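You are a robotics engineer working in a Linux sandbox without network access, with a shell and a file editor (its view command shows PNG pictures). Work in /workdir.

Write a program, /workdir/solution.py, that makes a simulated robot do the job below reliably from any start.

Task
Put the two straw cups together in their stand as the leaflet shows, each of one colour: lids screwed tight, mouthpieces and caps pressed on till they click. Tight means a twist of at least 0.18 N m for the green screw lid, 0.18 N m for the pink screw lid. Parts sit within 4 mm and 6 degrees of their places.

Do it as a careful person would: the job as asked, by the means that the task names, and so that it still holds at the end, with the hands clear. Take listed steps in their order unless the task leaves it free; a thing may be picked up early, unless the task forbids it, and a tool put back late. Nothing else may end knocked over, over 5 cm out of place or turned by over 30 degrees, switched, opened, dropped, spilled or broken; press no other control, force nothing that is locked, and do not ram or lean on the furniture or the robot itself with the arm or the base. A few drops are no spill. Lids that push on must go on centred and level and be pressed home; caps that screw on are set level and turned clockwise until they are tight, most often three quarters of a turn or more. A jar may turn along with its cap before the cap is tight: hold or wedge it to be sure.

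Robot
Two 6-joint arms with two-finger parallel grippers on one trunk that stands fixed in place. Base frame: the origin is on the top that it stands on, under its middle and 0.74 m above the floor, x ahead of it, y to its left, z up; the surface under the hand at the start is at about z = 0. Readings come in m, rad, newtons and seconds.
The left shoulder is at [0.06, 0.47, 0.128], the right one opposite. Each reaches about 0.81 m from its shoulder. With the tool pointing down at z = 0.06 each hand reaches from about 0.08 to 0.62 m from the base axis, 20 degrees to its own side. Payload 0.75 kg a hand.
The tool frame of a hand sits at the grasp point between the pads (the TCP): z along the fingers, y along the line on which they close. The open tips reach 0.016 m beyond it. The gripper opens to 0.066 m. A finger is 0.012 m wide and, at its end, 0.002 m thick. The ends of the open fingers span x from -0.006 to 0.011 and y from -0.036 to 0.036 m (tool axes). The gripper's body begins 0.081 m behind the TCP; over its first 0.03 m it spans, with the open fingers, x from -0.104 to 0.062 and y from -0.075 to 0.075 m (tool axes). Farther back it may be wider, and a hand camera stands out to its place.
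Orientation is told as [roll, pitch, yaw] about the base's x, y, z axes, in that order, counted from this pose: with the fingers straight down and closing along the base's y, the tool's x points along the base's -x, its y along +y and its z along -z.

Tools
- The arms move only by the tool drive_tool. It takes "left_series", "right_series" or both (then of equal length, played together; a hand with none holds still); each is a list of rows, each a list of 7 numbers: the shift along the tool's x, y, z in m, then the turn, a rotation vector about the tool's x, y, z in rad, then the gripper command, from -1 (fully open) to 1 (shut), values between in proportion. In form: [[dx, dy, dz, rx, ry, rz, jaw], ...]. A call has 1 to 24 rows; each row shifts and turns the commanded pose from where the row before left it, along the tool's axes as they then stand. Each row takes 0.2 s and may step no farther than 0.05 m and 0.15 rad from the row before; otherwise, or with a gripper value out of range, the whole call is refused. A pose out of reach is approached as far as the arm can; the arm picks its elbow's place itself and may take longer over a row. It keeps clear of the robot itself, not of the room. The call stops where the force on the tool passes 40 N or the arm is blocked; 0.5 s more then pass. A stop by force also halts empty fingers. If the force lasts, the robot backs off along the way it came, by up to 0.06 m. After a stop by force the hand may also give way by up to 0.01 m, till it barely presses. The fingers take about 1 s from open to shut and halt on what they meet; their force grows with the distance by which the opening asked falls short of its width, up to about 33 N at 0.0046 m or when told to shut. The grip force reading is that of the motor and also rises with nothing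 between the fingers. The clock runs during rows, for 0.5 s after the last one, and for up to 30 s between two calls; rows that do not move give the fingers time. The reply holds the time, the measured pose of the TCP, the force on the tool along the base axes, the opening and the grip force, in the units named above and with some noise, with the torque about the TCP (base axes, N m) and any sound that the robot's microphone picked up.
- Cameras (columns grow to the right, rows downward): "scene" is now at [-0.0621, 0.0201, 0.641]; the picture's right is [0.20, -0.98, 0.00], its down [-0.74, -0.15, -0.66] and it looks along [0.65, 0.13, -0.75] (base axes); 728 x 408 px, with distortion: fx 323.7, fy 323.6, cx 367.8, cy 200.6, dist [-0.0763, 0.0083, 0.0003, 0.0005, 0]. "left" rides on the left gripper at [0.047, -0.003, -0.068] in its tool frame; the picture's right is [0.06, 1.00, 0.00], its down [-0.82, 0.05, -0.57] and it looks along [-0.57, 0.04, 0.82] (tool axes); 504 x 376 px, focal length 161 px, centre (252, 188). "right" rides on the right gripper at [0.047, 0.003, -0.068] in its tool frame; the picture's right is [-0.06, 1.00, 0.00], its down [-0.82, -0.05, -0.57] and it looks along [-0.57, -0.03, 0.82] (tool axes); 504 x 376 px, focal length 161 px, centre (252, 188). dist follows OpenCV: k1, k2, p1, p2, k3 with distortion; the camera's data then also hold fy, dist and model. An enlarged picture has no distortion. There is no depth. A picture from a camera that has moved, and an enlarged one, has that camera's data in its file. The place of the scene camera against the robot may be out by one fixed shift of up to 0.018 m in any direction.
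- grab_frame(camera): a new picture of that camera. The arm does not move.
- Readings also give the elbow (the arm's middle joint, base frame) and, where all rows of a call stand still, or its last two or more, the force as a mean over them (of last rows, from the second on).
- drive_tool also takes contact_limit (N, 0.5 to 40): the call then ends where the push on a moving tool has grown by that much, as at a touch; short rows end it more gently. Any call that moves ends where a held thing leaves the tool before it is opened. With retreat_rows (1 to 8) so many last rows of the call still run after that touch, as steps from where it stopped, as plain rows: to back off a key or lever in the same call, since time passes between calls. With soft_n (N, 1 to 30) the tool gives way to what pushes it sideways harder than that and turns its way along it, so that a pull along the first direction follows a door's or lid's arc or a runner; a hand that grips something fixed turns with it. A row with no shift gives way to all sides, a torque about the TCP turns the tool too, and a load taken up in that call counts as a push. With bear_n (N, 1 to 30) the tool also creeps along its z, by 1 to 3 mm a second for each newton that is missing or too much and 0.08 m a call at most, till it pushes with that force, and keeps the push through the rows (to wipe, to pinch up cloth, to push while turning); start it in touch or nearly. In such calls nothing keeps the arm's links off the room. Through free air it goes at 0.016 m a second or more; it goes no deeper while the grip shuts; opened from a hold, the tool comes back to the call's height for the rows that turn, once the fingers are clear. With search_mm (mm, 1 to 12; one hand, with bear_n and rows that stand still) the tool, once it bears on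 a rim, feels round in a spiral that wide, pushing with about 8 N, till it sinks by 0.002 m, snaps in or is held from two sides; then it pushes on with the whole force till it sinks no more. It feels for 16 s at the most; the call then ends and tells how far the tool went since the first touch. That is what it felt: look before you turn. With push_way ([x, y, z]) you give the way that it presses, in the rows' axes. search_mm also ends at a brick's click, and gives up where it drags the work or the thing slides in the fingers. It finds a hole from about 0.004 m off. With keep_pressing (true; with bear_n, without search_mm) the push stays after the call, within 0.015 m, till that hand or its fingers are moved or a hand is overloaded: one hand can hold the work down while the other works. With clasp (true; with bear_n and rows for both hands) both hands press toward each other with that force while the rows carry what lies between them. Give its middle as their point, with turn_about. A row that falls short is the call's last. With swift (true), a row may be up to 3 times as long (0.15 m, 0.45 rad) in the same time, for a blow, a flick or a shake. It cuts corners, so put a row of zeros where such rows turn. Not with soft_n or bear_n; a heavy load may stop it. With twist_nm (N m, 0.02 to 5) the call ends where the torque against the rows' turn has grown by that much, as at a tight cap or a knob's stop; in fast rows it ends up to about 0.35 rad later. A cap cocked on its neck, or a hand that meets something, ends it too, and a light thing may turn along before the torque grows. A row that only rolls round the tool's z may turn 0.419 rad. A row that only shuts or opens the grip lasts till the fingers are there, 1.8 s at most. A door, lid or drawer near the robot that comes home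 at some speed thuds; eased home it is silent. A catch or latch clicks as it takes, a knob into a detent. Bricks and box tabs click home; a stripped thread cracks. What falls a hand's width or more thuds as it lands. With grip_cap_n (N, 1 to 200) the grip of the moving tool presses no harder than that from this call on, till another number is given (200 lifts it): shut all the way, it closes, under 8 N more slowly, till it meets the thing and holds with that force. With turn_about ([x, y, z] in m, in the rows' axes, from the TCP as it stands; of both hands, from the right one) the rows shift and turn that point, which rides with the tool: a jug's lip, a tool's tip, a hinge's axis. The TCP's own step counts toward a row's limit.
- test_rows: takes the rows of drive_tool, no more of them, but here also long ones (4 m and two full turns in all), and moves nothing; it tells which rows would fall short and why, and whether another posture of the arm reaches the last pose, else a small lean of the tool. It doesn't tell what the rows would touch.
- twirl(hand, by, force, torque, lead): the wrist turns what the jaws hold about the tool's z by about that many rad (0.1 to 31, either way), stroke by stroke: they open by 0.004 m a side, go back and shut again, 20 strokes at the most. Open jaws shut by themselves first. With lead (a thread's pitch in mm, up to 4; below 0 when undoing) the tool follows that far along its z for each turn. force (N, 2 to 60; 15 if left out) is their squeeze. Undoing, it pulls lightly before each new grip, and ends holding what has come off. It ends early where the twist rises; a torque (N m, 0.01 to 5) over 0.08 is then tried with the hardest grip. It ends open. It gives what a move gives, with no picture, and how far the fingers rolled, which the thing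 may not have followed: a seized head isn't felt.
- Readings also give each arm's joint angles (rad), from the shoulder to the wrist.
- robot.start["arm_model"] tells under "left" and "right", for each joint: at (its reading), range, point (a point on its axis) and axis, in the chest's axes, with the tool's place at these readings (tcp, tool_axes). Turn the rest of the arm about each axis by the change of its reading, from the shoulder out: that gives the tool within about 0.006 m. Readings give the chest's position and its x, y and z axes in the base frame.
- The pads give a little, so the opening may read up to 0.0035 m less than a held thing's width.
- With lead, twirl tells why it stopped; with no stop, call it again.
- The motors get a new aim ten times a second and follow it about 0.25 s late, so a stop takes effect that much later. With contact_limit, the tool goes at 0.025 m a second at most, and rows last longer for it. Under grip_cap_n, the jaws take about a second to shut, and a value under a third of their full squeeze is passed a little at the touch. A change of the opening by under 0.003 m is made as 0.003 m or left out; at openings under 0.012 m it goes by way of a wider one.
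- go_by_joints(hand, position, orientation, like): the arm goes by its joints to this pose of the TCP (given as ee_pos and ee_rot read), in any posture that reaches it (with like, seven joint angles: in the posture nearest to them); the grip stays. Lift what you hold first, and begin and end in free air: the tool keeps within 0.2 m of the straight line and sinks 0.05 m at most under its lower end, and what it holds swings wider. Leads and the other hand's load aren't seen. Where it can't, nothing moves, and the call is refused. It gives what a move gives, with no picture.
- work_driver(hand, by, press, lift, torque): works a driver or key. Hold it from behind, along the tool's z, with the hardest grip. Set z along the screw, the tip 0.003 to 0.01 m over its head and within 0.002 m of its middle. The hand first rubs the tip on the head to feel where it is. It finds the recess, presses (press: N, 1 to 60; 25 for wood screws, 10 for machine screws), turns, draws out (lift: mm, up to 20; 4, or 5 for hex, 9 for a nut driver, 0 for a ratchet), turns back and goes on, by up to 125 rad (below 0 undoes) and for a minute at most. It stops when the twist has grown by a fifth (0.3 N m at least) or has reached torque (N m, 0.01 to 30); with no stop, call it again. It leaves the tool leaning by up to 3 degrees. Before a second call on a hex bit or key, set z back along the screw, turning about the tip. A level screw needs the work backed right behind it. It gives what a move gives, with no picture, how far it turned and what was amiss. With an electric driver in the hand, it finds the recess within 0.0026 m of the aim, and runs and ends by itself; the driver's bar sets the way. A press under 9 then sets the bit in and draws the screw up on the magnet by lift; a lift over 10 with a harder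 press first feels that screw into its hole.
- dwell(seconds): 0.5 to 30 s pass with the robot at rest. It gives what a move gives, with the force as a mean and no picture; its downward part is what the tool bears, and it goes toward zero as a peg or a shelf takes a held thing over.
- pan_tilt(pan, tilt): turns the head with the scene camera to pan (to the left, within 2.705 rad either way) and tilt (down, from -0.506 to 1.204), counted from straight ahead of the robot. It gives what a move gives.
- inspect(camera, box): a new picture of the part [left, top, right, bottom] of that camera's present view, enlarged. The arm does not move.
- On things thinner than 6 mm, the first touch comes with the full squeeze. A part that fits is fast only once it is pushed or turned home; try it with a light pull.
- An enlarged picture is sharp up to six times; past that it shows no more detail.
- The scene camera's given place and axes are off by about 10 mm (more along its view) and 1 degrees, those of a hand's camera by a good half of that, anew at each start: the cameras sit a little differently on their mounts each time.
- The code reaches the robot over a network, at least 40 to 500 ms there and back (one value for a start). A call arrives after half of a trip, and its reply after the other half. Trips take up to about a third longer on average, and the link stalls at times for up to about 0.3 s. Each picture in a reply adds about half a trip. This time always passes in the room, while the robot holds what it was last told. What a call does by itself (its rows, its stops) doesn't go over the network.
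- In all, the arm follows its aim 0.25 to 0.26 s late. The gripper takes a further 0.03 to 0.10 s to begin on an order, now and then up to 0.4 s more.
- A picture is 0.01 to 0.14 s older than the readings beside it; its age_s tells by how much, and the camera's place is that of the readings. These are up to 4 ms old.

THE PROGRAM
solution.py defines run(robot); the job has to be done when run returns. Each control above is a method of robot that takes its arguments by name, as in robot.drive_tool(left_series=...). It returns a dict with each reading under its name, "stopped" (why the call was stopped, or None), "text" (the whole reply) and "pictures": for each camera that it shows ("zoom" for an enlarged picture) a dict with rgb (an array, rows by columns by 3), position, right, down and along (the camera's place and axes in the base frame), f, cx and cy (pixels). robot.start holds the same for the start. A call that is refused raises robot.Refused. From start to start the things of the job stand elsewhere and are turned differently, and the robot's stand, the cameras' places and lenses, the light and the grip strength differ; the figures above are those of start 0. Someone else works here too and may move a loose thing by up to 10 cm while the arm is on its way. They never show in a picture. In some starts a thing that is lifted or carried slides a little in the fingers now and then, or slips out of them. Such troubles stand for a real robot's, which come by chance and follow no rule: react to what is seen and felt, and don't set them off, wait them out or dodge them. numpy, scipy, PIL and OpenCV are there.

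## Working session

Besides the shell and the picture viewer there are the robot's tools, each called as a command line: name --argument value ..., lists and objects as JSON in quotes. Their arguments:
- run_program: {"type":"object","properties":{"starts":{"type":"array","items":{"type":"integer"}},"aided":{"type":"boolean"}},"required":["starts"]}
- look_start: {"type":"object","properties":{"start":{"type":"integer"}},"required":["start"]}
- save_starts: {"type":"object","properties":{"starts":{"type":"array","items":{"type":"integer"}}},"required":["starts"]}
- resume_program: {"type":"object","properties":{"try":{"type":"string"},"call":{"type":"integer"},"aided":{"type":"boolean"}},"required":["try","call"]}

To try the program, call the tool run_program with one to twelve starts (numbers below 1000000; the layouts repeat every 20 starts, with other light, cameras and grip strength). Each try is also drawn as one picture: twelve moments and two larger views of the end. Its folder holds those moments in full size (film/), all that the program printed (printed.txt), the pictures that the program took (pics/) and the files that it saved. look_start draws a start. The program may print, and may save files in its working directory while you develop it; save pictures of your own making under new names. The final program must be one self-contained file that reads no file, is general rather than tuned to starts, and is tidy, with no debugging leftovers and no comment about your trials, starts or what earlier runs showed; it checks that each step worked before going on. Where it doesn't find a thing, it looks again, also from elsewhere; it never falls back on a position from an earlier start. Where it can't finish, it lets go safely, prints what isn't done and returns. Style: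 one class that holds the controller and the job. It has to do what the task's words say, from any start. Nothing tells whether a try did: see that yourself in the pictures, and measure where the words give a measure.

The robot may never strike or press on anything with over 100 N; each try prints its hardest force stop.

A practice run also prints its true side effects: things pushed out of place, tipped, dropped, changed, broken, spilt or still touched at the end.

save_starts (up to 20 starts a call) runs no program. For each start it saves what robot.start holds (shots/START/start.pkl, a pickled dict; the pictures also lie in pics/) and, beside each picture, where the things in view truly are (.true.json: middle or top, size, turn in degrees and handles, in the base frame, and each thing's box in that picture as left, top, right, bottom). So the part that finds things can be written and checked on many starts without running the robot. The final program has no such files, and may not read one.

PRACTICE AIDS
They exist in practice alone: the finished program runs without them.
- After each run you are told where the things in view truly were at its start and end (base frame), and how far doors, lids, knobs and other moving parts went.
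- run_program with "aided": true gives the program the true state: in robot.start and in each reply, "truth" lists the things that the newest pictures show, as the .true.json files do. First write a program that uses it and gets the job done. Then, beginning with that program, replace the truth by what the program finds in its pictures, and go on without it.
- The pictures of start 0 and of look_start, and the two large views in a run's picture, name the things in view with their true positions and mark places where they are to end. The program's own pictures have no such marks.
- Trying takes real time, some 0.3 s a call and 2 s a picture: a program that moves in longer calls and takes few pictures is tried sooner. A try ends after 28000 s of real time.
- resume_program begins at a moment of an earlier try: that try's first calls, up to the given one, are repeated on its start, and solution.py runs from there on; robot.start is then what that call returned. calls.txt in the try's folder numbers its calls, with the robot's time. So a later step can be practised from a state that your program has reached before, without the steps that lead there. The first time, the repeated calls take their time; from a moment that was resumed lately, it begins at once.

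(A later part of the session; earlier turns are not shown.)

```bash
cd /workdir && cat src/a_geom.py src/b_parts.py
```

```text
"""Assembles the green and the pink straw cup in their stand.

The parts are found by fitting their shapes to the edges in the cameras' pictures. The same
fit tells where each hand truly is and how a part sits in its fingers, so every grasp and every
insertion is aimed by sight, and every step is checked before the next one begins.
"""
from contextlib import suppress
from functools import cache
from itertools import chain
from types import SimpleNamespace as Record

import cv2
import numpy as np
from numpy.linalg import inv as inverse
from scipy.linalg import block_diag
from scipy.spatial import ConvexHull

MM = 1e-3
DEG = np.pi / 180
EX, EY, EZ = np.eye(3)


# ---------------------------------------------------------------------------- poses

def rot(vector):
    return cv2.Rodrigues(np.asarray(vector, float).reshape(3, 1))[0]


def rotvec(R):
    """Rotation vector of a matrix, exact for small angles too."""
    skew = np.array([R[2, 1] - R[1, 2], R[0, 2] - R[2, 0], R[1, 0] - R[0, 1]]) / 2
    sine, cosine = np.linalg.norm(skew), (np.trace(R[:3, :3]) - 1) / 2
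    if sine > 1e-4:
        return skew * np.arctan2(sine, cosine) / sine
    return skew if cosine > 0 else cv2.Rodrigues(np.ascontiguousarray(R[:3, :3]))[0].ravel()


def about(axis, angles):
    """Rotation matrices about one axis, for any array of angles."""
    angles, cross = np.asarray(angles, float)[..., None, None], np.cross(np.eye(3), axis)
    return np.eye(3) + np.sin(angles) * cross + (1 - np.cos(angles)) * (cross @ cross)


def pose(R=np.eye(3), p=(0, 0, 0)):
    T = np.zeros(np.broadcast_shapes(np.shape(R)[:-2], np.shape(p)[:-1]) + (4, 4))
    T[..., :3, :3], T[..., :3, 3], T[..., 3, 3] = R, p, 1
    return T


def apply(T, points):
    return np.asarray(points) @ T[:3, :3].T + T[:3, 3]


def apply_each(Ts, points):
    return points @ Ts[:, :3, :3].swapaxes(1, 2) + Ts[:, None, :3, 3]


def nudged(T, shift=(0, 0, 0), turn=(0, 0, 0)):
    """T shifted and turned about its own origin, along the base axes."""
    return pose(rot(turn) @ T[:3, :3], T[:3, 3] + shift)


def difference(A, B):
    """The shift and the turn that nudge B into A."""
    return np.r_[A[:3, 3] - B[:3, 3], rotvec(A[:3, :3] @ B[:3, :3].T)]


def norm(v):
    return np.sqrt(np.sum(np.square(v), axis=-1))


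def unit(v):
    return v / np.maximum(norm(v), 1e-12)[..., None]


def swing(a, b):
    """The smallest rotation that turns direction a into b."""
    axis = np.cross(a, b)
    if norm(axis) < 1e-9:
        axis = np.cross(a, EX if abs(a[0]) < 0.9 else EY) * 1e-10
    return rot(unit(axis) * np.arctan2(norm(axis), np.dot(a, b)))


def tilt_of(T):
    return np.arccos(np.clip(T[2, 2], -1, 1))


def wrapped(angle, period=2 * np.pi):
    return (angle + period / 2) % period - period / 2


# ---------------------------------------------------------------------------- shapes

def lathe(profile, frame=None):
    """A solid of revolution; the profile lists (radius, height) in mm, anticlockwise."""
    return Record(profile=np.array(profile, float) * MM, frame=pose() if frame is None else frame)


def rod(a, b, radius):
    a, b = np.array(a, float), np.array(b, float)
    length = norm(b - a)
    return lathe([(0, 0), (radius, 0), (radius, length), (0, length)],
                 pose(swing(EZ, unit(b - a)), a * MM))


def block(corners):
    """The convex solid around the corners (mm), with its faces and its edges."""
    corners = np.array(corners, float) * MM
    hull = ConvexHull(corners)
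    edges = [np.r_[corners[np.delete(face, k)].ravel(), hull.equations[i, :3], hull.equations[j, :3]]
             for i, face in enumerate(hull.simplices) for k, j in enumerate(hull.neighbors[i])
             if i < j and hull.equations[i, :3] @ hull.equations[j, :3] < 0.99]
    return Record(corners=corners, planes=np.unique(hull.equations.round(8), axis=0),
                  edges=np.array(edges))


def box(xs, ys, zs):
    return block([(x, y, z) for x in xs for y in ys for z in zs])


def shape(*solids):
    """Joins solids to the tables that the renderer and the collision test work on."""
    lathes = [s for s in solids if hasattr(s, "profile")]
    blocks = [s for s in solids if hasattr(s, "planes")]
    cones, circles, pieces = [], [], [b.corners for b in blocks]
    bounds = [(pose(p=(p.min(0) + p.max(0)) / 2), np.ptp(p, axis=0) / 2) for p in pieces]
    skin = list(pieces)
    spokes = about(EZ, np.arange(20) * np.pi / 10)[:, :, 0]
    for solid in lathes:
        place = np.r_[solid.frame[:3, 3], solid.frame[:3, 2]]
        start, end = solid.profile, np.roll(solid.profile, -1, axis=0)
        normals = unit((end - start)[:, ::-1] * (1, -1))
        see_through = start[:, 0].min() > 0.7 * start[:, 0].max()
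        if see_through:
            cuts = apply(solid.frame, spokes[:, None] * start[:, :1] + EZ * start[:, 1:])
            pieces += list(np.concatenate([cuts, np.roll(cuts, 1, axis=0)], 1))
        for a, b, before, normal in zip(start, end, np.roll(normals, 1, axis=0), normals):
            if a[0] > 0 or b[0] > 0:
                cones.append(np.r_[place, a, b + (0, 1e-5 * (a[1] == b[1])), normal])
            if a[0] > 0:
                circles.append(np.r_[place, solid.frame[:3, 0], a, before, normal])
            if normal[0] > 0:
                hoops = [apply(solid.frame, spokes * r + EZ * z)
                         for r, z in np.linspace(a, b, 2 + int(norm(b - a) / 0.015))]
                pieces += [] if see_through else [np.vstack([hoops[0], hoops[-1]])]
                skin.append(np.vstack(hoops)[::1 if a[0] > 0.015 else 5])
                bounds.append((solid.frame @ pose(p=EZ * (a[1] + b[1]) / 2),
                               (max(a[0], b[0]), np.inf, (b[1] - a[1]) / 2)))
    points = np.vstack(pieces)
    centre = (points.min(0) + points.max(0)) / 2
    return Record(blocks=blocks, cones=np.reshape(cones, (-1, 12)), circles=np.reshape(circles, (-1, 15)),
                  points=points, splits=np.cumsum([len(p) for p in pieces])[:-1], skin=np.vstack(skin),
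                  frames=np.array([T for T, _ in bounds]), halves=np.array([h for _, h in bounds]),
                  centre=centre, radius=norm(points - centre).max() * 1.02)


def thing(name, form, T, colour=None, carrier=None):
    return Record(name=name, shape=form, pose=T, colour=colour, carrier=carrier, squash=0)


def without(things, *left_out):
    return [item for item in things if not any(item is other for other in left_out)]


def squashed(item):
    """The thing's pose, narrowed as far as it gives between the fingers."""
    if not item.squash:
        return item.pose
    hand = item.carrier.pose
    return hand @ np.diag([1, 1 - item.squash, 1, 1]) @ inverse(hand) @ item.pose


def middle_of(item):
    return apply(item.pose, item.shape.centre)


def clearance(points, radii, things, limit=0.03):
    """How far each ball keeps from the things, up to limit; hollow things count as solid."""
    frames = np.concatenate([item.pose @ item.shape.frames for item in things])
    halves = np.concatenate([item.shape.halves for item in things])
    flat = np.ascontiguousarray(points.reshape(-1, 3).T, np.float32)
    radii = np.broadcast_to(radii, points.shape[:-1]).ravel()
    result = np.full(len(radii), limit)
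    if not len(radii):
        return result.reshape(points.shape[:-1])
    low, high = flat - radii.astype(np.float32), flat + radii.astype(np.float32)
    lowest, highest = low.min(1), high.max(1)
    for T, half in zip(frames, halves):
        is_round = np.isinf(half[1])
        extent = np.abs(T[:3, :3]) @ (half[[0, 0, 2]] if is_round else half) + limit
        start, end = np.float32(T[:3, 3] - extent), np.float32(T[:3, 3] + extent)
        if np.any(start > highest) or np.any(end < lowest):
            continue
        near = np.flatnonzero(np.all((high > start[:, None]) & (low < end[:, None]), 0))
        local = np.abs((flat[:, near].T - T[:3, 3]) @ T[:3, :3])
        if is_round:
            local[:, 0] = np.hypot(local[:, 0], local[:, 1])
        local -= half
        distance = norm(np.maximum(local, 0)) + np.minimum(local.max(1), 0)
        result[near] = np.minimum(result[near], distance - radii[near])
    return result.reshape(points.shape[:-1])


# ---------------------------------------------------------------------------- the kit, in mm

def handle_ring():
    solids = [lathe([(27.9, 0), (32.5, 0), (32.5, 6), (26.7, 6), (26.7, 1.5)])]
    bend = [(31, 3), (47.5, 3), (53.2, 0.2), (55.8, -7.1), (56.8, -25.9), (46.7, -37.5)]
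    for side in (1, -1):
        path = np.array([(side * x, 0, z) for x, z in bend], float)
        solids += [rod(a, b + unit(b - a) * 0.8, 3.5) for a, b in zip(path, path[1:])]
    return shape(*solids)


COLOURS = ("green", "pink")
CUP, RING, STRAW, LID, MOUTHPIECE, CAP = KINDS = (
    "cup", "handle ring", "valve straw", "screw lid", "mouthpiece", "dust cap")
PUSH_FITS = MOUTHPIECE, CAP
SHAPES = {
    CUP: shape(lathe([(0, 0), (24.6, 0), (26.6, 2), (29.8, 72), (26, 72), (26, 92), (23.6, 92), (23.6, 3),
                      (0, 3)])),
    RING: handle_ring(),
    STRAW: shape(lathe([(2.5, 0), (3.5, 0), (3.5, 76), (22, 76), (22.8, 79.7), (25.2, 79.7), (25.2, 81.8),
                        (4.9, 81.8), (4.95, 113), (4.6, 114), (2.7, 114)])),
    LID: shape(lathe([(27, 0), (29.8, 0), (29.8, 18.8), (18.9, 18.8), (18.9, 26.8), (6.5, 26.8), (6.5, 16.3),
                      (27, 16.3)])),
    MOUTHPIECE: shape(lathe([(6.4, 0), (8.5, 0), (8.5, 17.8), (4.8, 24.1), (4.1, 38), (2.6, 38), (2.6, 16),
                             (6.4, 16)])),
    CAP: shape(lathe([(20.6, 0), (22.2, 0), (22, 39.3), (19.8, 48.7), (14, 54.9), (0, 54.9), (0, 53),
                      (20.3, 41)])),
}
RESTING_TILTS = {CUP: (0, 87, 180), RING: (0, 53, 180), STRAW: (0, 75, 123), LID: (0, 90, 180),
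                 MOUTHPIECE: (0, 90), CAP: (0, 90, 180)}
STOPOVER_TILTS = {CUP: (0, 87), RING: (53, 90), STRAW: (75,), LID: (0, 90), MOUTHPIECE: (0, 90), CAP: (0, 90)}


def joint(mate, mouth, height, home, entry, rise, squeeze, give):
    """How a part goes on its mate, in mm.

    mouth is the height on the mate at which they meet, height that at which the part comes to rest
    and home that at which it is fast. entry and rise tell how far above its rest the part begins to
    fit closely and is wholly clear. squeeze is the grip's force in newtons, give the part's softness.
    """
    return Record(mate=mate, mouth=mouth * MM, height=height * MM, travel=(height - home) * MM, entry=entry * MM,
                  rise=rise * MM, squeeze=squeeze, give=give)


JOINTS = {
    CUP: joint("socket", 20, 0, 0, 20, 45, 14, 0.005),
    RING: joint(CUP, 92, 72, 72, 20, 75, 22, 1e-9),
    STRAW: joint(CUP, 92, 12.4, 12.4, 3, 98, 12, 0.03),
    LID: joint(CUP, 92, 85.3, 79.2, 26, 48, 20, 0.002),
    MOUTHPIECE: joint(STRAW, 114, 100, 95, 14, 34, 11, 0.03),
    CAP: joint(LID, 26.8, 20.6, 19.2, 6.2, 64, 11, 0.01),
}
PITCH, THREAD = 4 * MM, 3 * np.pi
TIGHT = 0.31  # N m: the 0.18 that are asked for, and a margin for the wrist's friction and noise
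# Where the fingertips bear on a part to fasten it, in mm: the height on the part and their gap.
BEARINGS = {LID: (18.8, 50), MOUTHPIECE: (23.5, 10.5), CAP: (55, 12)}

BOARD = shape(box((-135, 135), (-359.5, 359.5), (0, 9)))
PLATE = shape(box((-45.4, 45.4), (-114, 114), (11.3, 19)))
SOCKET = shape(lathe([(28.2, 0), (34, 0), (34, 20), (30.2, 20), (28.2, 18)]))
RING_POST = shape(lathe([(0, 9), (31, 9), (31, 55), (24.5, 55), (24.5, 58), (0, 58)]))
STRAW_POST = shape(lathe([(5.5, 9), (16.9, 9), (16.9, 87), (5.5, 87)]))
PIN = shape(rod((0, 0, 9), (0, 0, 16.3), 3.9))
LEAFLET = shape(box((0, 2), (-210, 210), (0, 297)))
PRINT = shape(box((0, 2), (-210, 210), (45, 297)))
TABLE = shape(box((-2000, 2000), (-2000, 2000), (-500, 0)))
WALLS = shape(box((360, 900), (-2000, 2000), (0, 2000)), box((-2000, 2000), (-1300, -735), (0, 2000)))
MAST = shape(rod((0, 0, 0), (0, 0, 15), 54), box((-38, 38), (-38, 38), (0, 55)), rod((0, 0, 0), (-90, 0, 450), 24))


def fixtures_on(board, colours):
    """The board with its posts and the stand; colours names the left and the right socket's."""
    def fixed(name, form, colour, *place):
        return thing(name, form, board.pose @ pose(p=np.array(place) * MM), colour, board)

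    things = [fixed("board", BOARD, "wood", 0, 0, 0), fixed("plate", PLATE, "white", 0, 0, 0)]
    for side, colour in zip((1, -1), colours):
        things += [fixed("socket", SOCKET, colour, 0, 68 * side, 19),
                   fixed("ring post", RING_POST, "wood", 78, 285.3 * side, 0),
                   fixed("straw post", STRAW_POST, "wood", 85, 175.1 * side, 0),
                   fixed("pin", PIN, "wood", -100, 65 * side, 0)]
    return things
```

```bash
cd /workdir && cat src/e_arm.py src/f_plan.py
```

```text
# ---------------------------------------------------------------------------- the arms

SIDES = {"left": 1, "right": -1}
UPPER_ARM, FOREARM, HAND, ELBOW_OFFSET = 0.30587, 0.3, 0.1997, 0.196
JOINT_LOW = np.array([-2.6, -1.55, 0.47, -2.75, 0.3, -2.85])
JOINT_HIGH = np.array([2.6, 1.12, 2.88, 2.75, 2.08, 2.85])
DEAD_BAND = np.array([2.2, 8.0, 3.8, 2.0, 2.0, 2.0]) * 1e-3
JOINT_STIFFNESS = np.array([43, 265, 227, 10, 37, 10])
DOWN = np.diag([-1.0, 1.0, -1.0])
WIDEST, TIP, PAD = 0.066, 0.0163, np.array([0.0033, 0, 0.01])

FINGER = np.array([(-2.5, -0.5, 17), (9.5, -0.5, 17), (-2.5, 3, 17), (9.5, 3, 17), (-14, -0.5, -55),
                   (-28, 28, -55), (25, -0.5, -43), (25, 27, -40), (34, -0.5, -55), (34, 28, -55)])
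FINGERS = [shape(block(FINGER[:8] * (1, side, 1)), block(FINGER[4:] * (1, side, 1)),
                 box((-24, 30), (0, 30 * side), (-75, -55))) for side in (1, -1)]
PALM_BOXES = [((-20, 20), (-75, 75), (-100, -68)), ((-40, 22), (-35, 35), (-160, -82)),
              ((22, 62), (-10, 10), (-95, -68)), ((-112, -40), (-24, 24), (-145, -95))]
PALM = shape(*(box(*spans) for spans in PALM_BOXES), box((-22, 22), (-32, 32), (-220, -160)))
FOREARM_SHAPE = shape(rod((0, 0, -30), (0, 0, 200), 30), rod((0, 0, 200), (0, 0, 320), 40))
UPPER_ARM_SHAPE = shape(box((-75, 25), (-45, 45), (0, 330)))
ARM_FOOT = shape(rod((0, 0, 0), (0, 0, 14), 110), rod((0, 0, 0), (0, 0, 85), 78), rod((0, 0, 0), (0, 0, 165), 62),
                 box((-240, 0), (-55, 55), (0, 80)))


def links(q):
    """Poses of the upper arm, the forearm and the tool, from the shoulder."""
    waist = about(EZ, q[..., 0])
    upper = waist @ about(EY, q[..., 1] + ELBOW_OFFSET)
    fore = waist @ about(EY, q[..., 1] + q[..., 2]) @ about(EZ, q[..., 3])
    tool = fore @ about(EY, q[..., 4]) @ about(EZ, q[..., 5])
    elbow = upper[..., 2] * UPPER_ARM
    return pose(upper), pose(fore, elbow), pose(tool, elbow + fore[..., 2] * FOREARM + tool[..., 2] * HAND)


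def joints_for(T):
    """Joint angles, elbow up, for tool poses given from the shoulder."""
    wrist = T[..., :3, 3] - T[..., :3, 2] * HAND
    cosine = (norm(wrist) ** 2 - UPPER_ARM ** 2 - FOREARM ** 2) / (2 * UPPER_ARM * FOREARM)
    bend = np.arccos(np.clip(cosine, -1, 1))
    waist = np.arctan2(wrist[..., 1], wrist[..., 0])
    lean = (np.arctan2(norm(wrist[..., :2]), wrist[..., 2])
            - np.arctan2(FOREARM * np.sin(bend), UPPER_ARM + FOREARM * np.cos(bend)))
    M = (about(EZ, waist) @ about(EY, lean + bend)).swapaxes(-1, -2) @ T[..., :3, :3]
    return np.stack([waist, lean - ELBOW_OFFSET, bend + ELBOW_OFFSET, np.arctan2(M[..., 1, 2], M[..., 0, 2]),
                     np.arccos(np.clip(M[..., 2, 2], -1, 1)), np.arctan2(M[..., 2, 1], -M[..., 2, 0])], -1)


def lead_for_push(q):
    """How far each soft joint has to be ordered beyond its place to press down with one newton."""
    return (links(q)[2][2, 3] - links(q + 1e-4 * np.eye(6))[2][:, 2, 3]) / 1e-4 / JOINT_STIFFNESS


def joint_room(q):
    return np.minimum(q - JOINT_LOW, JOINT_HIGH - q).min(-1)


def jaw_for(gap):
    return max(1 - 2 * gap / WIDEST, -1.0)


def finger_things(arm):
    return [thing("finger", form, arm.pose @ pose(p=EY * side * arm.gap / 2), None, arm)
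            for form, side in zip(FINGERS, (1, -1))]


def arm_things(arm):
    upper, fore, _ = links(arm.q)
    return finger_things(arm) + [thing("palm", PALM, arm.pose, None, arm),
                                 thing("forearm", FOREARM_SHAPE, arm.base @ fore),
                                 thing("upper arm", UPPER_ARM_SHAPE, arm.base @ upper)]


def hand_balls(gap):
    """Rows of x, y, z and radius that fill the hand."""
    balls = []
    for back in (1.3, 4, 7.5, 12, 18, 26, 36, 48, 62):
        radius = 1.1 + 0.21 * back
        low, high = -2 - 0.36 * back + 0.8 * radius, 8.7 + 0.3 * back - 0.8 * radius
        balls += [(x, side * (gap / MM / 2 + radius), TIP / MM - back, radius)
                  for x in np.linspace(low, high, 3) for side in (1, -1)]
    for spans in PALM_BOXES:
        xs, ys, zs = (np.linspace(a + 8, b - 8, 2 + (b - a - 16) // 28) for a, b in spans)
        balls += [(x, y, z, 13) for x in xs for y in ys for z in zs]
    return np.array(balls) * MM


def room_around(arm, q, gap, things, load=None, slack=0):
    """The least clearance of the hand, the arm and the load's points in each posture."""
    upper, fore, tool = (arm.base @ T for T in links(q))
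    balls = hand_balls(gap)
    balls[:, 3] += slack * np.maximum(-balls[:, 2], 0)
    if load is not None:
        balls = np.vstack([balls, np.c_[load, np.zeros(len(load))]])
    bone, elbow = np.linspace(0.03, FOREARM, 10)[:, None] * EZ, np.array([(-0.05, 0, 0.29), (0, 0, 0.31)])
    points = np.concatenate([apply_each(tool, balls[:, :3]), apply_each(fore, bone), apply_each(upper, elbow)], 1)
    room = clearance(points, np.r_[balls[:, 3], np.full(12, 0.042)], things).min(1, initial=1)
    lens = apply_each(inverse(fore) @ tool, balls[(balls[:, 0] < -0.09) & (balls[:, 3] > 0), :3])
    lens[..., 2] = np.maximum(lens[..., 2] - FOREARM, 0)
    return np.minimum(room, norm(lens).min(1) - 0.045)


MODEL_SPREAD = np.r_[np.array([10, 10, 5]) * MM, np.array([0.5, 0.5, 0.01]) * DEG, [5 * MM] * 3, [0.6 * DEG] * 3,
                     np.array([0.8, 0.5, 0.5, 2.5, 2.5, 2.5]) * DEG]


def use_model(arm, model):
    """Sets where the shoulder and the camera truly sit and how the joints' readings err."""
    arm.model, arm.offsets = model, model[12:]
    arm.base = arm.stand = nudged(pose(p=arm.shoulder), model[:3], model[3:6])
    arm.mount = nudged(arm.told_mount, model[6:9], model[9:12])


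def calibrate(arm, sightings):
    """Fits the arm's model to (joint readings, true camera pose, weights) sightings."""
    def misses(model):
        use_model(arm, model)
        cameras = arm.base @ links(readings + arm.offsets)[2] @ arm.mount
        return np.array([weights @ difference(seen, T) for (_, seen, weights), T in zip(sightings, cameras)])

    readings, model, trust = np.array([q for q, _, _ in sightings]), arm.model, 1
    for _ in range(4):
        miss = misses(model)
        rates = np.array([((miss - misses(model + step)) * trust).ravel() / 1e-3
                          for step in np.diag(MODEL_SPREAD) * 1e-3])
        model = model + MODEL_SPREAD * np.linalg.solve(rates @ rates.T + np.eye(len(model)),
                                                       rates @ (miss * trust).ravel() - model / MODEL_SPREAD)
        trust = 1 / np.hypot(1, norm(misses(model)) / 4)[:, None]
    return norm(misses(model))


# ---------------------------------------------------------------------------- planning

def through(*postures):
    """Close joint waypoints from one posture to the next."""
    return np.vstack([np.linspace(a, b, 2 + int(norm((b - a) * (1, 1, 0.8, 0.4, 0.4, 0.25)) / 0.025))
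                      for a, b in zip(postures, postures[1:])])


def free_path(arm, goal, things, random):
    """A short way to the goal's joint angles that keeps well clear of the things, or None."""
    load = apply(arm.hold, arm.load.shape.skin) if arm.load else None
    gap = max(arm.gap, WIDEST * (1 - arm.jaw) / 2)
    ends = room_around(arm, np.array([arm.q, goal]), gap, things, load)

    def is_free(path, wanted):
        tips = links(path)[2][:, :3, 3]
        allowed = np.minimum((ends - 2 * MM + 0.15 * norm(tips[:, None] - tips[[0, -1]])).min(1), wanted)
        return all(np.all(room_around(arm, path[::k], gap, things, load) >= allowed[::k]) for k in (5, 1))

    def raised(q, height):
        T = links(q)[2]
        options = joints_for(pose(T[:3, :3], T[:3, 3] * np.linspace(1, (0.6, 0.6, 1), 9) + EZ * height))
        return options[np.argmax(np.minimum(joint_room(options), 0))]

    routes = [()] + [(raised(arm.q, a), raised(goal, b)) for a in (0, 0.05, 0.1, 0.17) for b in (0, 0.05, 0.1, 0.17)]
    middle = (arm.q + goal) / 2 * (1, 0, 0, 1, 1, 1) + (0, -0.3, 1.6, 0, 0, 0)
    for via in middle + random.normal(size=(24, 6)) * (0.4, 0.3, 0.3, 0.5, 0.3, 0.5):
        routes.append((raised(arm.q, random.uniform(0, 0.12)), via, raised(goal, random.uniform(0, 0.12))))
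    paths = sorted((through(arm.q, *route, goal) for route in routes
                    if all(joint_room(q) > -0.05 for q in route)), key=len)
    return next((path for wanted in (0.028, 0.01) for path in paths if is_free(path, wanted)), None)


def viewing_postures(arm, target, things, random, count=9):
    """Postures with widely differing wrists from which the hand's camera sees the target."""
    x, y, z, heading, tilt, spin = random.uniform((-0.2, -0.05, 0.17, -np.pi, 0, -np.pi),
                                                  (0.08, 0.3, 0.26, np.pi, 1.1, np.pi), (3000, 6)).T
    tools = pose(about(EZ, heading) @ about(EY, tilt) @ about(EZ, spin) @ DOWN, target + np.c_[x, y * arm.sign, z])
    cameras, q = tools @ arm.mount, joints_for(inverse(arm.base) @ tools)
    facing = np.sum(unit(target - cameras[:, :3, 3]) * (tools[:, :3, :3] @ (-0.8, 0, 0.6)), 1)
    q = q[(joint_room(q) > 0.2) & (facing > 0.8) & (np.abs(q[:, 3]) < 1.8)]
    q = q[room_around(arm, q, WIDEST, things + [thing("parts", TABLE, pose(p=EZ * 0.11))]) > 0.029]
    chosen = [q[norm(q - arm.q).argmin()]]
    while len(chosen) < count:
        chosen.append(q[norm((q[:, None] - chosen) * (2, 1, 1, 1, 1.5, 0.6)).min(1).argmax()])
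    tour = [chosen.pop(0)]
    while chosen:
        tour.append(chosen.pop(norm(chosen - tour[-1]).argmin()))
    return tour


# Where a part may be held, in mm: x, z, width and the depth of the tips beyond that point;
# then a cost and the angles in degrees by which the line of closing may be rolled about x.
GRIP_SITES = {
    CUP: [(0, 84, 52, 8, 0, [0]), (0, 84, 52, 5, 0.3, [0]), (0, 58, 58.6, 10, 1.5, [0]), (0, 20, 55, 12, 1.5, [0])],
    RING: [(50, 1, 7, 10, 0, [0]), (41.5, 3, 7, 7, 0.4, range(-75, 76, 15)), (41.5, 3, 7, 4.5, 0.8, range(-75, 76, 15)),
           (56.3, -17, 7, 7, 1, [0])],
    STRAW: [(0, 103, 10, 11, 0, [0]), (0, 104, 10, 6, 0.4, [0]), (0, 62, 7, 7, 1.2, [0]), (0, 40, 7, 5, 1.6, [0])],
    LID: [(0, 23, 37.8, 3, 0, [0]), (0, 24.5, 37.8, 3, 0.6, [0]), (0, 12, 59.6, 6, 0.8, [0])],
    MOUTHPIECE: [(0, 11, 17, 5.5, 0, [0]), (0, 11, 17, 3.5, 0.3, [0]), (0, 19, 38, 4.5, 1.2, [90])],
    CAP: [(0, 30, 44.4, 11, 0, [0]), (0, 34, 44.4, 6, 0.4, [0]), (0, 15, 44.2, 7, 1, [0])],
}
# Manners of taking it: how much wider the fingers open in mm, by how many degrees they may stand
# askew, so that a lying part swings into line as they close, and a cost.
MANNERS = [(13, 0, 0), (7, 0, 1.2), (19, 24, 1), (19, -24, 1)]
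BACK_OFF, MARGIN = 0.05, 2.5 * MM


@cache
def grips_for(kind):
    """Poses of the tool on a part at which only the pads touch it; held tells the pose once they have closed."""
    def touch(tools, *gaps):
        balls = np.vstack([hand_balls(gap) for gap in gaps])
        return clearance(apply_each(tools, balls[:, :3]), balls[:, 3], [thing(kind, SHAPES[kind], pose())]).min(1) < 3e-4

    grips = []
    for x, z, width, bite, cost, rolls in GRIP_SITES[kind]:
        roll, pitch, flip = np.reshape(np.meshgrid(rolls, np.arange(-170, 181, 10), [0, 180] if x else [0]), (3, -1)) * DEG
        site, pads = pose(p=(x * MM, 0, z * MM)), pose(p=(-PAD[0], 0, bite * MM - TIP))
        turns = pose(about(EX, roll) @ about(EY, pitch) @ DOWN @ about(EZ, flip))
        turns = turns[~touch(site @ turns @ pads, (width + 2.5) * MM)]
        holds = [Record(tool=T, gap=min((width + 10) * MM, WIDEST), skew=0) for T in site @ turns @ pads]
        for spare, skew, extra in MANNERS if kind in (STRAW, MOUTHPIECE, CAP) and not any(rolls) else MANNERS[:2]:
            tools, gap = site @ pose(about(EX, skew * DEG)) @ turns @ pads, min((width + spare) * MM, WIDEST)
            grips += [Record(tool=T, gap=gap, skew=skew, held=held, width=width * MM, cost=cost + extra)
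                      for T, held, blocked in zip(tools, holds, touch(tools, gap)) if not blocked]
    return grips


def approaches(arm, kind, T, grips, things, rise, eye=None, slack=0, margin=MARGIN):
    """For each grip, the cost and the best tool pose for taking a part from pose T or leaving it there.

    The part is also raised by rise, the hand keeps out of the sight of eye if it can, and there is
    room for it to swing about the pads by the angle slack.
    """
    count = 2 if kind == RING else 72 if len(grips) == 1 else 36
    level = swing(EZ, T[:3, 2]) @ about(EZ, np.arctan2(T[1, 2], T[0, 2]))
    spun = pose((T[:3, :3] if kind == RING else level) @ about(EZ, np.arange(count) * 2 * np.pi / count), T[:3, 3])
    tools = spun @ np.array([grip.tool for grip in grips])[:, None]
    q = joints_for(inverse(arm.stand) @ np.stack([tools, tools @ pose(p=-EZ * BACK_OFF), pose(p=EZ * rise) @ tools]))
    room, (gaps, skews) = joint_room(q).min(0) - slack, np.array([(grip.gap, grip.skew) for grip in grips]).T
    possible = (room > 0) & (np.abs(q - q[0]).max((0, -1)) < 0.8) & (tools[..., 2, 2] < 0.3 - slack)
    possible &= (skews == 0)[:, None] | (np.abs(spun[:, 2, 0]) > 0.85)
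    space = np.zeros(room.shape)
    for gap in np.unique(gaps):
        chosen = possible & (gaps == gap)[:, None]
        space[chosen] = 1
        for stage in q:
            space[chosen] = np.minimum(space[chosen], room_around(arm, stage[chosen], gap, things, slack=slack))
            chosen &= space > margin
    cost = (0.4 * np.arccos(np.clip(-tools[..., 2, 2], -1, 1)) ** 2 + 1.5 * np.clip(1 - room / 0.3, 0, 1) ** 2
            + 2 * np.clip(1 - space / 0.008, 0, 1) ** 2 + 0.02 * norm(q[0, ..., 3::2]) ** 2)
    if eye is not None:
        palm = (tools @ (-0.02, 0, -0.11, 1))[..., :3] - T[:3, 3]
        cost += np.clip(1.2 - norm(np.cross(palm, unit(eye - T[:3, 3]))) / 0.08, 0, 0.7)
    cost[~possible | (space <= margin)] = np.inf
    return cost.min(1), tools[np.arange(len(grips)), cost.argmin(1)]
```

```bash
cd /workdir && sed -n 1,420p src/g_job.py
```

```text
# ---------------------------------------------------------------------------- the job

TRIES = 12


class StrawCupJob:
    """The controller of both arms and the cameras, and the steps of the leaflet.

    A step that goes wrong raises RuntimeError; the part is then looked for and tried again.
    """

    def __init__(self, robot):
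        self.robot = robot
        self.arms = [Record(side=side, sign=sign, shoulder=np.array([0.0598, 0.47 * sign, 0.128]), jaw=-1.0,
                            told_mount=pose(), load=None) for side, sign in SIDES.items()]
        self.parts = [Record(**vars(thing(f"{colour} {kind}", SHAPES[kind], None, colour)),
                             kind=kind, seated=False, done=False, tries=0, misses=[], ghosts=[], setback="not begun")
                      for kind in KINDS for colour in COLOURS]
        self.table = thing("table", TABLE, pose())
        self.head = self.board = self.stand = self.leaflet = None
        self.fixtures, self.room, self.frame = [], [], []
        self.random, self.clicked = np.random.default_rng(0), False
        for arm in self.arms:
            use_model(arm, 0 * MODEL_SPREAD)
        self.read(robot.start)
        for arm in self.arms:
            arm.order = links(arm.reading)[2]
            arm.mount = arm.told_mount = inverse(arm.pose) @ camera_pose(robot.start["pictures"][arm.side])

    # ------------------------------------------------------------------------ what is where

    def located(self):
        return [part for part in self.parts if part.pose is not None]

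    def other(self, arm):
        return without(self.arms, arm)[0]

    def obstacles(self, arm, *left_out):
        """What the arm keeps clear of; the fingertips may come closer to the table and the board."""
        floors = [placed(item, nudged(item.pose, -2 * MM * EZ)) for item in [self.table] + self.fixtures[:1]]
        return without(floors + self.room + self.frame + self.fixtures[1:] + self.located()
                       + arm_things(self.other(arm)), arm.load, *left_out)

    def named(self, colour, kind):
        return next(item for item in self.fixtures + self.parts if item.colour == colour and item.name.endswith(kind))

    def mate_of(self, part):
        return self.named(part.colour, JOINTS[part.kind].mate)

    def seat_of(self, part):
        """The part's pose when assembled, turned as little as possible from its present one."""
        fitting, T = JOINTS[part.kind], part.pose
        R = swing(T[:3, 2], EZ) @ T[:3, :3]
        if part.kind == RING:
            R = self.board.pose[:3, :3] @ about(EZ, np.copysign(np.pi / 2, T[:3, 0] @ self.board.pose[:3, 1]))
        return pose(R, apply(self.mate_of(part).pose, EZ * fitting.mouth) + EZ * (fitting.height - fitting.mouth))

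    def off_seat(self, part):
        """How far the part is beside and above its seat, and by what angle it is turned from it."""
        fitting = JOINTS[part.kind]
        meeting = pose(p=EZ * max(fitting.mouth - fitting.height - fitting.entry, 0))
        error = difference(part.pose @ meeting, self.seat_of(part) @ meeting)
        return Record(beside=norm(error[:2]), above=error[2], angle=norm(error[3:]), meeting=meeting[:3, 3])

    def is_on_seat(self, part):
        """Whether the part sits on its mate; a push fit does so as soon as it has been entered."""
        off, fitting = self.off_seat(part), JOINTS[part.kind]
        angle, above = (15 * DEG, fitting.entry - 2.5 * MM) if part.kind in PUSH_FITS else (4 * DEG, 2.5 * MM)
        return off.beside < 3 * MM and off.angle < angle and -fitting.travel - 3 * MM < off.above < above

    def suppose_seated(self, part):
        """Has a lost part looked for on its mate first."""
        part.pose = pose()
        part.pose, part.seated = self.seat_of(part), True

    def lift_for(self, part):
        """How far the part has to be lifted to come free of whatever it may stand in."""
        return max(0.05, JOINTS[part.kind].rise * (tilt_of(part.pose) < 30 * DEG))

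    # ------------------------------------------------------------------------ moving

    def read(self, reply):
        self.reply = reply
        self.clicked |= any(sound in str(reply.get("heard")) for sound in ("snap", "click"))
        for arm in self.arms:
            roll, pitch, yaw = reply[f"{arm.side}_ee_rot"]
            arm.reading = joints_for(pose(about(EZ, yaw) @ about(EY, pitch) @ about(EX, roll) @ DOWN,
                                          reply[f"{arm.side}_ee_pos"] - arm.shoulder))
            arm.q = arm.reading + arm.offsets
            arm.pose = arm.base @ links(arm.q)[2]
            gap, arm.push = reply[f"{arm.side}_finger_gap"], reply[f"{arm.side}_contact_force"][2]
            arm.squeeze = reply[f"{arm.side}_grasp_force"]
            arm.twist = -links(arm.reading)[2][:3, 2] @ reply[f"{arm.side}_torque"]
            if arm.load:
                arm.load.pose = arm.pose @ arm.hold
                arm.load.squash = np.clip(arm.load.squash + (arm.gap - gap) / arm.errand.grip.width, 0,
                                          14 * JOINTS[arm.load.kind].give)
            arm.gap = gap

    def play(self, arm, tools, **options):
        """Orders the tool through poses given from the shoulder, as the readings count them."""
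        tools = np.array([*tools, tools[-1]])
        for chunk in np.array_split(tools, -(-len(tools) // 24)):
            rows = [[*map(float, np.r_[step[:3, 3], rotvec(step), arm.jaw])]
                    for step in inverse(np.array([arm.order, *chunk[:-1]])) @ chunk]
            try:
                self.read(self.robot.drive_tool(**{f"{arm.side}_series": rows}, **options))
            except self.robot.Refused as refusal:
                raise RuntimeError(f"the {arm.side} arm refused: {refusal}") from refusal
            stopped = self.reply["stopped"]
            arm.order = links(arm.reading)[2] if stopped else chunk[-1]
            if arm.load and (arm.gap < 0.45 * arm.errand.grip.width or stopped and arm.squeeze < 2):
                self.lose(arm)
            if stopped and (arm.load or "left the tool" not in stopped):
                raise RuntimeError(stopped)

    def lose(self, arm):
        part, arm.load = arm.load, None
        part.squash, part.carrier = 0, None
        if self.off_seat(part).beside < 0.04:
            self.suppose_seated(part)
        else:
            part.pose = None
        raise RuntimeError(f"the {part.name} has slipped out")

    def drive(self, arm, path, speed=1.0):
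        """Drives along joint waypoints, taking up each joint's dead band where it turns round."""
        path = np.vstack([arm.q, path])
        tools = links(path)[2]
        strides = np.array([difference(a, b) for a, b in zip(tools[1:], tools)])
        marks = np.cumsum(np.r_[0, 1e-9 + np.max([norm(strides[:, :3]) / 0.036, norm(strides[:, 3:]) / 0.118,
                                                  np.abs(np.diff(path, axis=0)).max(1) / 0.2], 0)])
        count = int(marks[-1] / speed + 2.5)
        pace = np.minimum(np.minimum(np.arange(count), np.arange(count)[::-1]) * 0.5 + 0.4, 1)
        aims = np.array([np.interp(np.cumsum(np.r_[0, pace]) / pace.sum() * marks[-1], marks, q) for q in path.T]).T
        orders, lead = [], np.clip(joints_for(arm.order) - arm.reading, -DEAD_BAND, DEAD_BAND)
        for before, aim in zip(np.vstack([aims[0], aims]), aims):
            lead = np.clip(lead + 5 * (aim - before), -DEAD_BAND, DEAD_BAND)
            orders.append(aim + lead - arm.offsets)
        self.play(arm, links(np.array(orders))[2])
        drift = difference(links(aims[-1] - arm.offsets)[2], links(arm.reading)[2])
        arm.order = nudged(arm.order, *(-0.3 * drift).reshape(2, 3))

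    def slide(self, arm, target, speed=0.5):
        """Goes straight to a tool pose."""
        change = difference(target, arm.pose)
        shares = np.linspace(0, 1, 2 + int(norm(change[:3]) / 0.006 + norm(change[3:]) / 0.05))[1:]
        path = joints_for(inverse(arm.base) @ [nudged(arm.pose, *(change * s).reshape(2, 3)) for s in shares])
        if joint_room(path).min() < min(-0.09, joint_room(arm.q) - 0.01):
            raise RuntimeError(f"the {arm.side} arm can't reach that far")
        self.drive(arm, path, speed)
        note("  slid", difference(target, arm.pose) / np.repeat([MM, DEG], 3))

    def creep(self, arm, step):
        """A small shift without any turn, which the arm follows best."""
        self.play(arm, [nudged(arm.order, step)])

    def strain(self, arm):
        """How far the ordered pose lies below the tool: the soft joints press in proportion."""
        return links(arm.reading)[2][2, 3] - arm.order[2, 3]

    def settle(self, arm, target):
        """Creeps till the readings put the pads at their target, but not on into what they touch."""
        for _ in range(7):
            error = apply(target, PAD) - apply(arm.pose, PAD)
            note("  settle", error / MM, arm.push)
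            if arm.push > 9:
                error[2] = max(error[2], 0.5 * MM)
            if norm(error * (1, 1, 0.6)) < 0.9 * MM or self.strain(arm) > 11 * MM:
                break
            self.creep(arm, np.clip(error * (0.9, 0.9, 0.7), -3 * MM, 3 * MM))

    def set_gap(self, arm, gap, **options):
        arm.jaw = jaw_for(gap)
        self.play(arm, [arm.order] * 2, **options)

    def let_go(self, arm, gap):
        if arm.load:
            arm.load.squash, arm.load.carrier, arm.load = 0, None, None
        self.set_gap(arm, gap)

    def back_off(self, arm):
        """Draws the fingers back, leaning the hand as far as the arm's reach demands."""
        axis = unit(np.cross(arm.pose[:3, 3] - arm.shoulder, EZ))
        targets = [nudged(arm.pose, turn=axis * lean * DEG) @ pose(p=-EZ * BACK_OFF) for lean in (0, 5, 10, 15, -8)]
        rooms = joint_room(joints_for(inverse(arm.base) @ targets))
        self.slide(arm, targets[np.argmax(np.minimum(rooms, min(joint_room(arm.q), 0) - 0.03))], 0.4)

    def go_to(self, arm, target):
        self.travel(arm, joints_for(inverse(arm.stand) @ target))

    def travel(self, arm, goal):
        """Goes to the joint angles through free air."""
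        arm.base = arm.stand
        self.read(self.reply)
        path = free_path(arm, goal, self.obstacles(arm), self.random)
        if path is None:
            raise RuntimeError(f"no free way for the {arm.side} arm")
        self.drive(arm, path)

    def park(self, arm):
        goal = joints_for(pose(DOWN, (0.22, 0, 0.16)))
        if np.abs(goal - arm.q).max() > 0.1:
            self.travel(arm, goal)

    # ------------------------------------------------------------------------ looking

    def enlarged(self, camera, corners):
        return self.robot.inspect(camera=camera, box=[int(round(c)) for c in corners])["pictures"]["zoom"]

    def overview(self):
        """One sharp picture of the whole work top."""
        told = self.robot.start["pictures"]["scene"]
        size, centre = np.array(told["rgb"].shape[1::-1]), np.array([told["cx"], told["cy"]])
        low, high = np.clip(centre + told["f"] * np.array([(-0.9, -0.36), (0.9, 0.62)]), 0, size)
        span = np.max((high - low) / size) * 0.56 * size
        picture = mosaic([self.enlarged("scene", (x, y, x + span[0], y + span[1]))
                          for x in (low[0], high[0] - span[0]) for y in (low[1], high[1] - span[1])])
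        self.head = self.head or Record(pose=camera_pose(picture))
        return view_of(picture, self.head)

    def hand_view(self, arm):
        return view_of(self.robot.grab_frame(camera=arm.side)["pictures"][arm.side], arm, arm.mount)

    def close_view(self, arm, point, radius):
        """An enlarged picture round a point, by the arm's camera or, without an arm, the head's."""
        name, body, mount = (arm.side, arm, arm.mount) if arm else ("scene", self.head, pose())
        told, local = self.robot.start["pictures"][name], apply(inverse(body.pose @ mount), point)
        depth, size = max(local[2], 0.03), np.array(told["rgb"].shape[1::-1])
        flat = local[:2] / depth
        flat *= np.polyval([*told.get("dist", (0, 0))[1::-1], 1], flat @ flat)
        half = np.clip(told["f"] * radius * norm(local) / depth ** 2, 34, size / 2)
        centre = np.clip((told["cx"], told["cy"]) + told["f"] * flat, half, size - half)
        return view_of(self.enlarged(name, np.r_[centre - half, centre + half]), body, mount)

    def measure(self, arm, views, part, prior, doubt, also_free=()):
        """Fits the hand and the part to the pictures; False if they don't show the part about there.

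        prior is the information on the part's pose at a doubt of 1.
        """
        def fit_all(reaches):
            fit([(view, marks, self.robot_in(view)) for view in views],
                [(arm, stiffness(1.2, 0.2)), (part, prior / doubt ** 2), *also_free], reaches)

        marks = self.fixtures + self.located()
        fit_all((22, 14, 8, 5, 4) if doubt > 1.5 else (9, 5, 4))
        if not borne_out(part, 0.78, 0.55):
            note("  WIDER", part.name, part.match.outline, part.match.outer, part.match.detail, part.match.inner)
            trials = [part]
            for step in 7 * self.random.normal(size=(24, 7)) @ np.linalg.cholesky(inverse(prior)).T:
                trials.append(Record(**{**vars(part), "pose": nudged(part.pose, step[:3], step[3:6])}))
                fit([(view, trials[-1:], near_in(view, part, self.scenery(view, part))) for view in views],
                    [(trials[-1], prior / 25)], (30, 22, 14, 8, 5, 4))
            best = max(trials, key=lambda trial: trial.match.worth)
            part.pose, part.squash = best.pose, best.squash
            fit_all((9, 5, 4))
        arm.base = arm.pose @ inverse(links(arm.q)[2])
        if arm.load:
            arm.hold = inverse(arm.pose) @ arm.load.pose
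        note("  measure", difference(arm.pose, arm.stand @ links(arm.q)[2]) / np.repeat([MM, DEG], 3), part.name, part.match.outline, part.match.outer, part.match.detail, part.match.inner, *[note("m", v, marks, self.robot_in(v)) or "" for v in views])
        return borne_out(part, 0.6, 0.4)

    def look_at_seat(self, arm, part, doubt):
        """Measures a part at its seat, and all that is under it, from the head and the hand."""
        point = (apply(self.mate_of(part).pose, EZ * JOINTS[part.kind].mouth) + middle_of(part)) / 2
        views = [self.close_view(None, point, 0.075), self.close_view(arm, point, 0.07)]
        below = [(item, stiffness((0.4, 0.4, 0.05), (0.2, 0.2, 2)) if item.kind == CUP else stiffness(0.15, 0.1))
                 for item in self.parts if item.done and item.colour == part.colour]
        below.append((self.stand, stiffness((0.2, 0.2, 0.001), (0.001, 0.001, 0.1))))
        is_held = part is arm.load
        seen = self.measure(arm, views, part, pinched(part) if is_held else stiffness(1, 1.5), doubt, below)
        if not seen or part.match.count < 15:
            part.pose, part.seated = part.pose if is_held else None, False
            raise RuntimeError(f"the {part.name} isn't where it should be")
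        note("  off", part.name, (apply(part.pose, self.off_seat(part).meeting) - apply(self.seat_of(part), self.off_seat(part).meeting)) / MM, self.off_seat(part).angle / DEG, part.squash * 100., "mate", (self.mate_of(part).pose[:3, 3] - self.board.pose[:3, 3]) / MM, tilt_of(self.mate_of(part).pose) / DEG)
        part.seated = not is_held and self.is_on_seat(part)
        if not is_held and not part.seated:
            raise RuntimeError(f"the {part.name} doesn't sit right")
        return self.off_seat(part)

    def find_workplace(self):
        for pan, tilt in ((0.05, 1.0), (0.3, 0.9), (-0.25, 0.9)):
            self.read(self.robot.pan_tilt(pan=pan, tilt=tilt))
            self.robot.dwell(seconds=1)
            self.head = None
            view = self.overview()
            T, colours = find_stand(view)
            if T is None:
                continue
            self.board = Record(pose=T)
            self.fixtures = fixtures_on(self.board, colours)
            fit([(view, self.fixtures, [])],
                [(self.head, stiffness(12, 1.2)), (self.board, stiffness((30, 30, 0.01), (0.001, 0.001, 4)))],
                (24, 16, 10, 6, 4, 3), 9)
            if self.fixtures[0].match.share > 0.5:
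                self.stand = self.fixtures[1]
                for colour in COLOURS:
                    self.named(colour, "socket").carrier = self.stand
                self.leaflet = thing("leaflet", LEAFLET, find_leaflet(view, self.board))
                self.room = [self.leaflet, thing("walls", WALLS, self.board.pose)]
                self.frame = [thing("mast", MAST, pose())] + [
                    thing("foot", ARM_FOOT, pose(p=arm.shoulder * (1, 1, 0))) for arm in self.arms]
                return view
        raise RuntimeError("the stand is nowhere to be seen")

    def robot_in(self, view):
        return self.frame + [item for arm in self.arms
                             for item in (finger_things(arm) if view.body is arm else arm_things(arm))]

    def scenery(self, view, *left_out):
        return without(self.fixtures + self.located() + self.robot_in(view), *left_out)

    def still_there(self, view, part):
        """Whether the picture shows the part in its place, or can't show it; forgets a wrong place."""
        if part.pose is None:
            return False
        guess, known = placed(part, part.pose), self.scenery(view, part)
        known = near_in(view, guess, known)
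        fit([(view, [guess], known)], [(guess, lying(guess, 0.2))], (6, 3), 5)
        judge(view, guess, evidence(view, part.colour, known))
        if guess.sure:
            part.pose = guess.pose
        elif guess.missed > max(0.15, 0.5 * guess.seen):
            part.pose = None
        return guess.sure or guess.seen + guess.missed < 0.3 and part.pose is not None

    def take_stock(self, view, parts):
        """Finds loose parts in a picture, the plainest first."""
        supports = [self.table] + self.fixtures + [part for part in self.parts if part.done]
        for colour in COLOURS:
            sought = {part.name: part for part in parts if part.colour == colour and not self.still_there(view, part)}
            while sought:
                found = locate(view, list(sought.values()), self.scenery(view, *sought.values()), supports,
                               self.leaflet)
                found = [g for g in found
                         if g.sure or all(norm(middle_of(g) - spot) > 0.02 for spot in sought[g.name].ghosts)]
                if not found:
                    break
                for guess in [g for g in found if g.sure] or [max(found, key=lambda g: g.worth / g.area)]:
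                    sought.pop(guess.name).pose = guess.pose
                    note("found", guess.name, middle_of(guess) / MM, tilt_of(guess.pose) / DEG, guess.sure, guess.seen, guess.missed, guess.match.outline)
        note("stock", view, self.fixtures + self.located(), self.robot_in(view))

    def sighting(self, arm, reach):
        """Joint readings, the hand camera's true pose and its weights."""
        view, marks = self.hand_view(arm), self.fixtures + self.located()
        shift = best_shift(view, marks, finger_things(arm), reach)
        spot, eye = project(view, self.board.pose[:3, 3])[0].clip(80, 300), pose(p=eye_of(view)[:3, 3])
        arm.pose = eye @ pose(swing(rays(view, spot + shift), rays(view, spot))) @ inverse(eye) @ arm.pose
        doubt = fit([(view, marks, self.robot_in(view))], [(arm, stiffness(20, 4))], (16, 12, 8, 5, 3), 8)
        if sum(m.match.count for m in marks) <= 0.5 * sum(m.match.outer + m.match.inner for m in marks):
            raise RuntimeError("the picture is unclear")
        doubt += inverse(stiffness(0.5, 0.12))
        return arm.reading, eye_of(view), inverse(np.linalg.cholesky(doubt[:6, :6]))

    def learn_arm(self, arm):
        """Looks at the work from several postures to learn where the hand and its camera truly are."""
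        sightings = []
        for q in viewing_postures(arm, self.board.pose[:3, 3], self.obstacles(arm), self.random):
            with suppress(RuntimeError):
                self.travel(arm, q)
                sightings.append(self.sighting(arm, 36 if len(sightings) < 3 else 15))
                calibrate(arm, sightings)
            self.read(self.reply)
        note("model", arm.model[:18] / np.r_[[MM] * 3, [DEG] * 3, [MM] * 3, [DEG] * 9], calibrate(arm, sightings))
        self.park(arm)
        if len(sightings) < 4:
            raise RuntimeError(f"the {arm.side} hand's camera doesn't show the work")

    def loose_parts(self):
        return [part for part in self.parts if not part.seated and not part.carrier]

    def survey(self):
        """Looks at the whole top: whether the stand has shifted, and where the loose parts are."""
        for arm in self.arms:
            self.park(arm)
        view = self.overview()
        stacked = [self.stand] + [self.named(colour, "socket") for colour in COLOURS] + [
            part for part in self.parts if part.seated]
        body = Record(pose=self.stand.pose)
        copies = [Record(**{**vars(item), "carrier": body}) for item in stacked]
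        fit([(view, copies, self.scenery(view, *stacked))], [(body, stiffness((5, 5, 1e-3), (1e-3, 1e-3, 2)))],
            (22, 14, 8, 4, 3))
        note("  stand", difference(body.pose, self.stand.pose) / np.repeat([MM, DEG], 3))
        if norm(difference(body.pose, self.stand.pose) * (1, 1, 0, 0, 0, 0.07)) > 1.5 * MM:
            for item, copy in zip(stacked, copies):
                item.pose = copy.pose
        self.take_stock(view, self.loose_parts())

    def search(self, part):
        """Looks for a part with the hands' cameras, outward and then back toward the shoulders."""
        for radius, roll, lean in ((0.22, 0, 0), (0.58, 2.7, 0.3)):
            for arm in self.arms:
                for waist in np.array([-110, -75, -50, -25, 10, 55]) * DEG * arm.sign:
                    q = joints_for(pose(about(EZ, waist)) @ pose(about(EY, -lean) @ DOWN @ about(EZ, roll * arm.sign),
                                                                 (radius, 0, 0.11)))
                    if part.pose is None and room_around(arm, q[None], arm.gap, self.obstacles(arm))[0] > 0.025:
                        self.travel(arm, q)
                        self.take_stock(self.hand_view(arm), [item for item in self.parts if item.pose is None])
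                self.park(arm)
        if part.pose is None:
            part.ghosts = []
            self.suppose_seated(part)
            raise RuntimeError(f"the {part.name} is nowhere to be seen")

    # ------------------------------------------------------------------------ fetching a part

    def ways(self, part, T, grips, arms, rise=0.05, **options):
        """Costs and tool poses, by arm and grip, for handling the part at pose T."""
        _, distinct, index = np.unique([id(grip) for grip in grips], return_index=True, return_inverse=True)
        costs, tools = zip(*(approaches(arm, part.kind, T, [grips[k] for k in distinct], self.obstacles(arm, part),
                                        rise, **options) for arm in arms))
        return np.array(costs)[:, index], np.array(tools)[:, index]

    def ways_to_seat(self, part, holds, arms, slack=0.0):
        return self.ways(part, self.seat_of(part), holds, arms, JOINTS[part.kind].rise, eye=self.head.pose[:3, 3],
                         slack=slack)

    def stopovers(self, part):
        """Poses in which the part can be left on a free spot, to be taken anew."""
```

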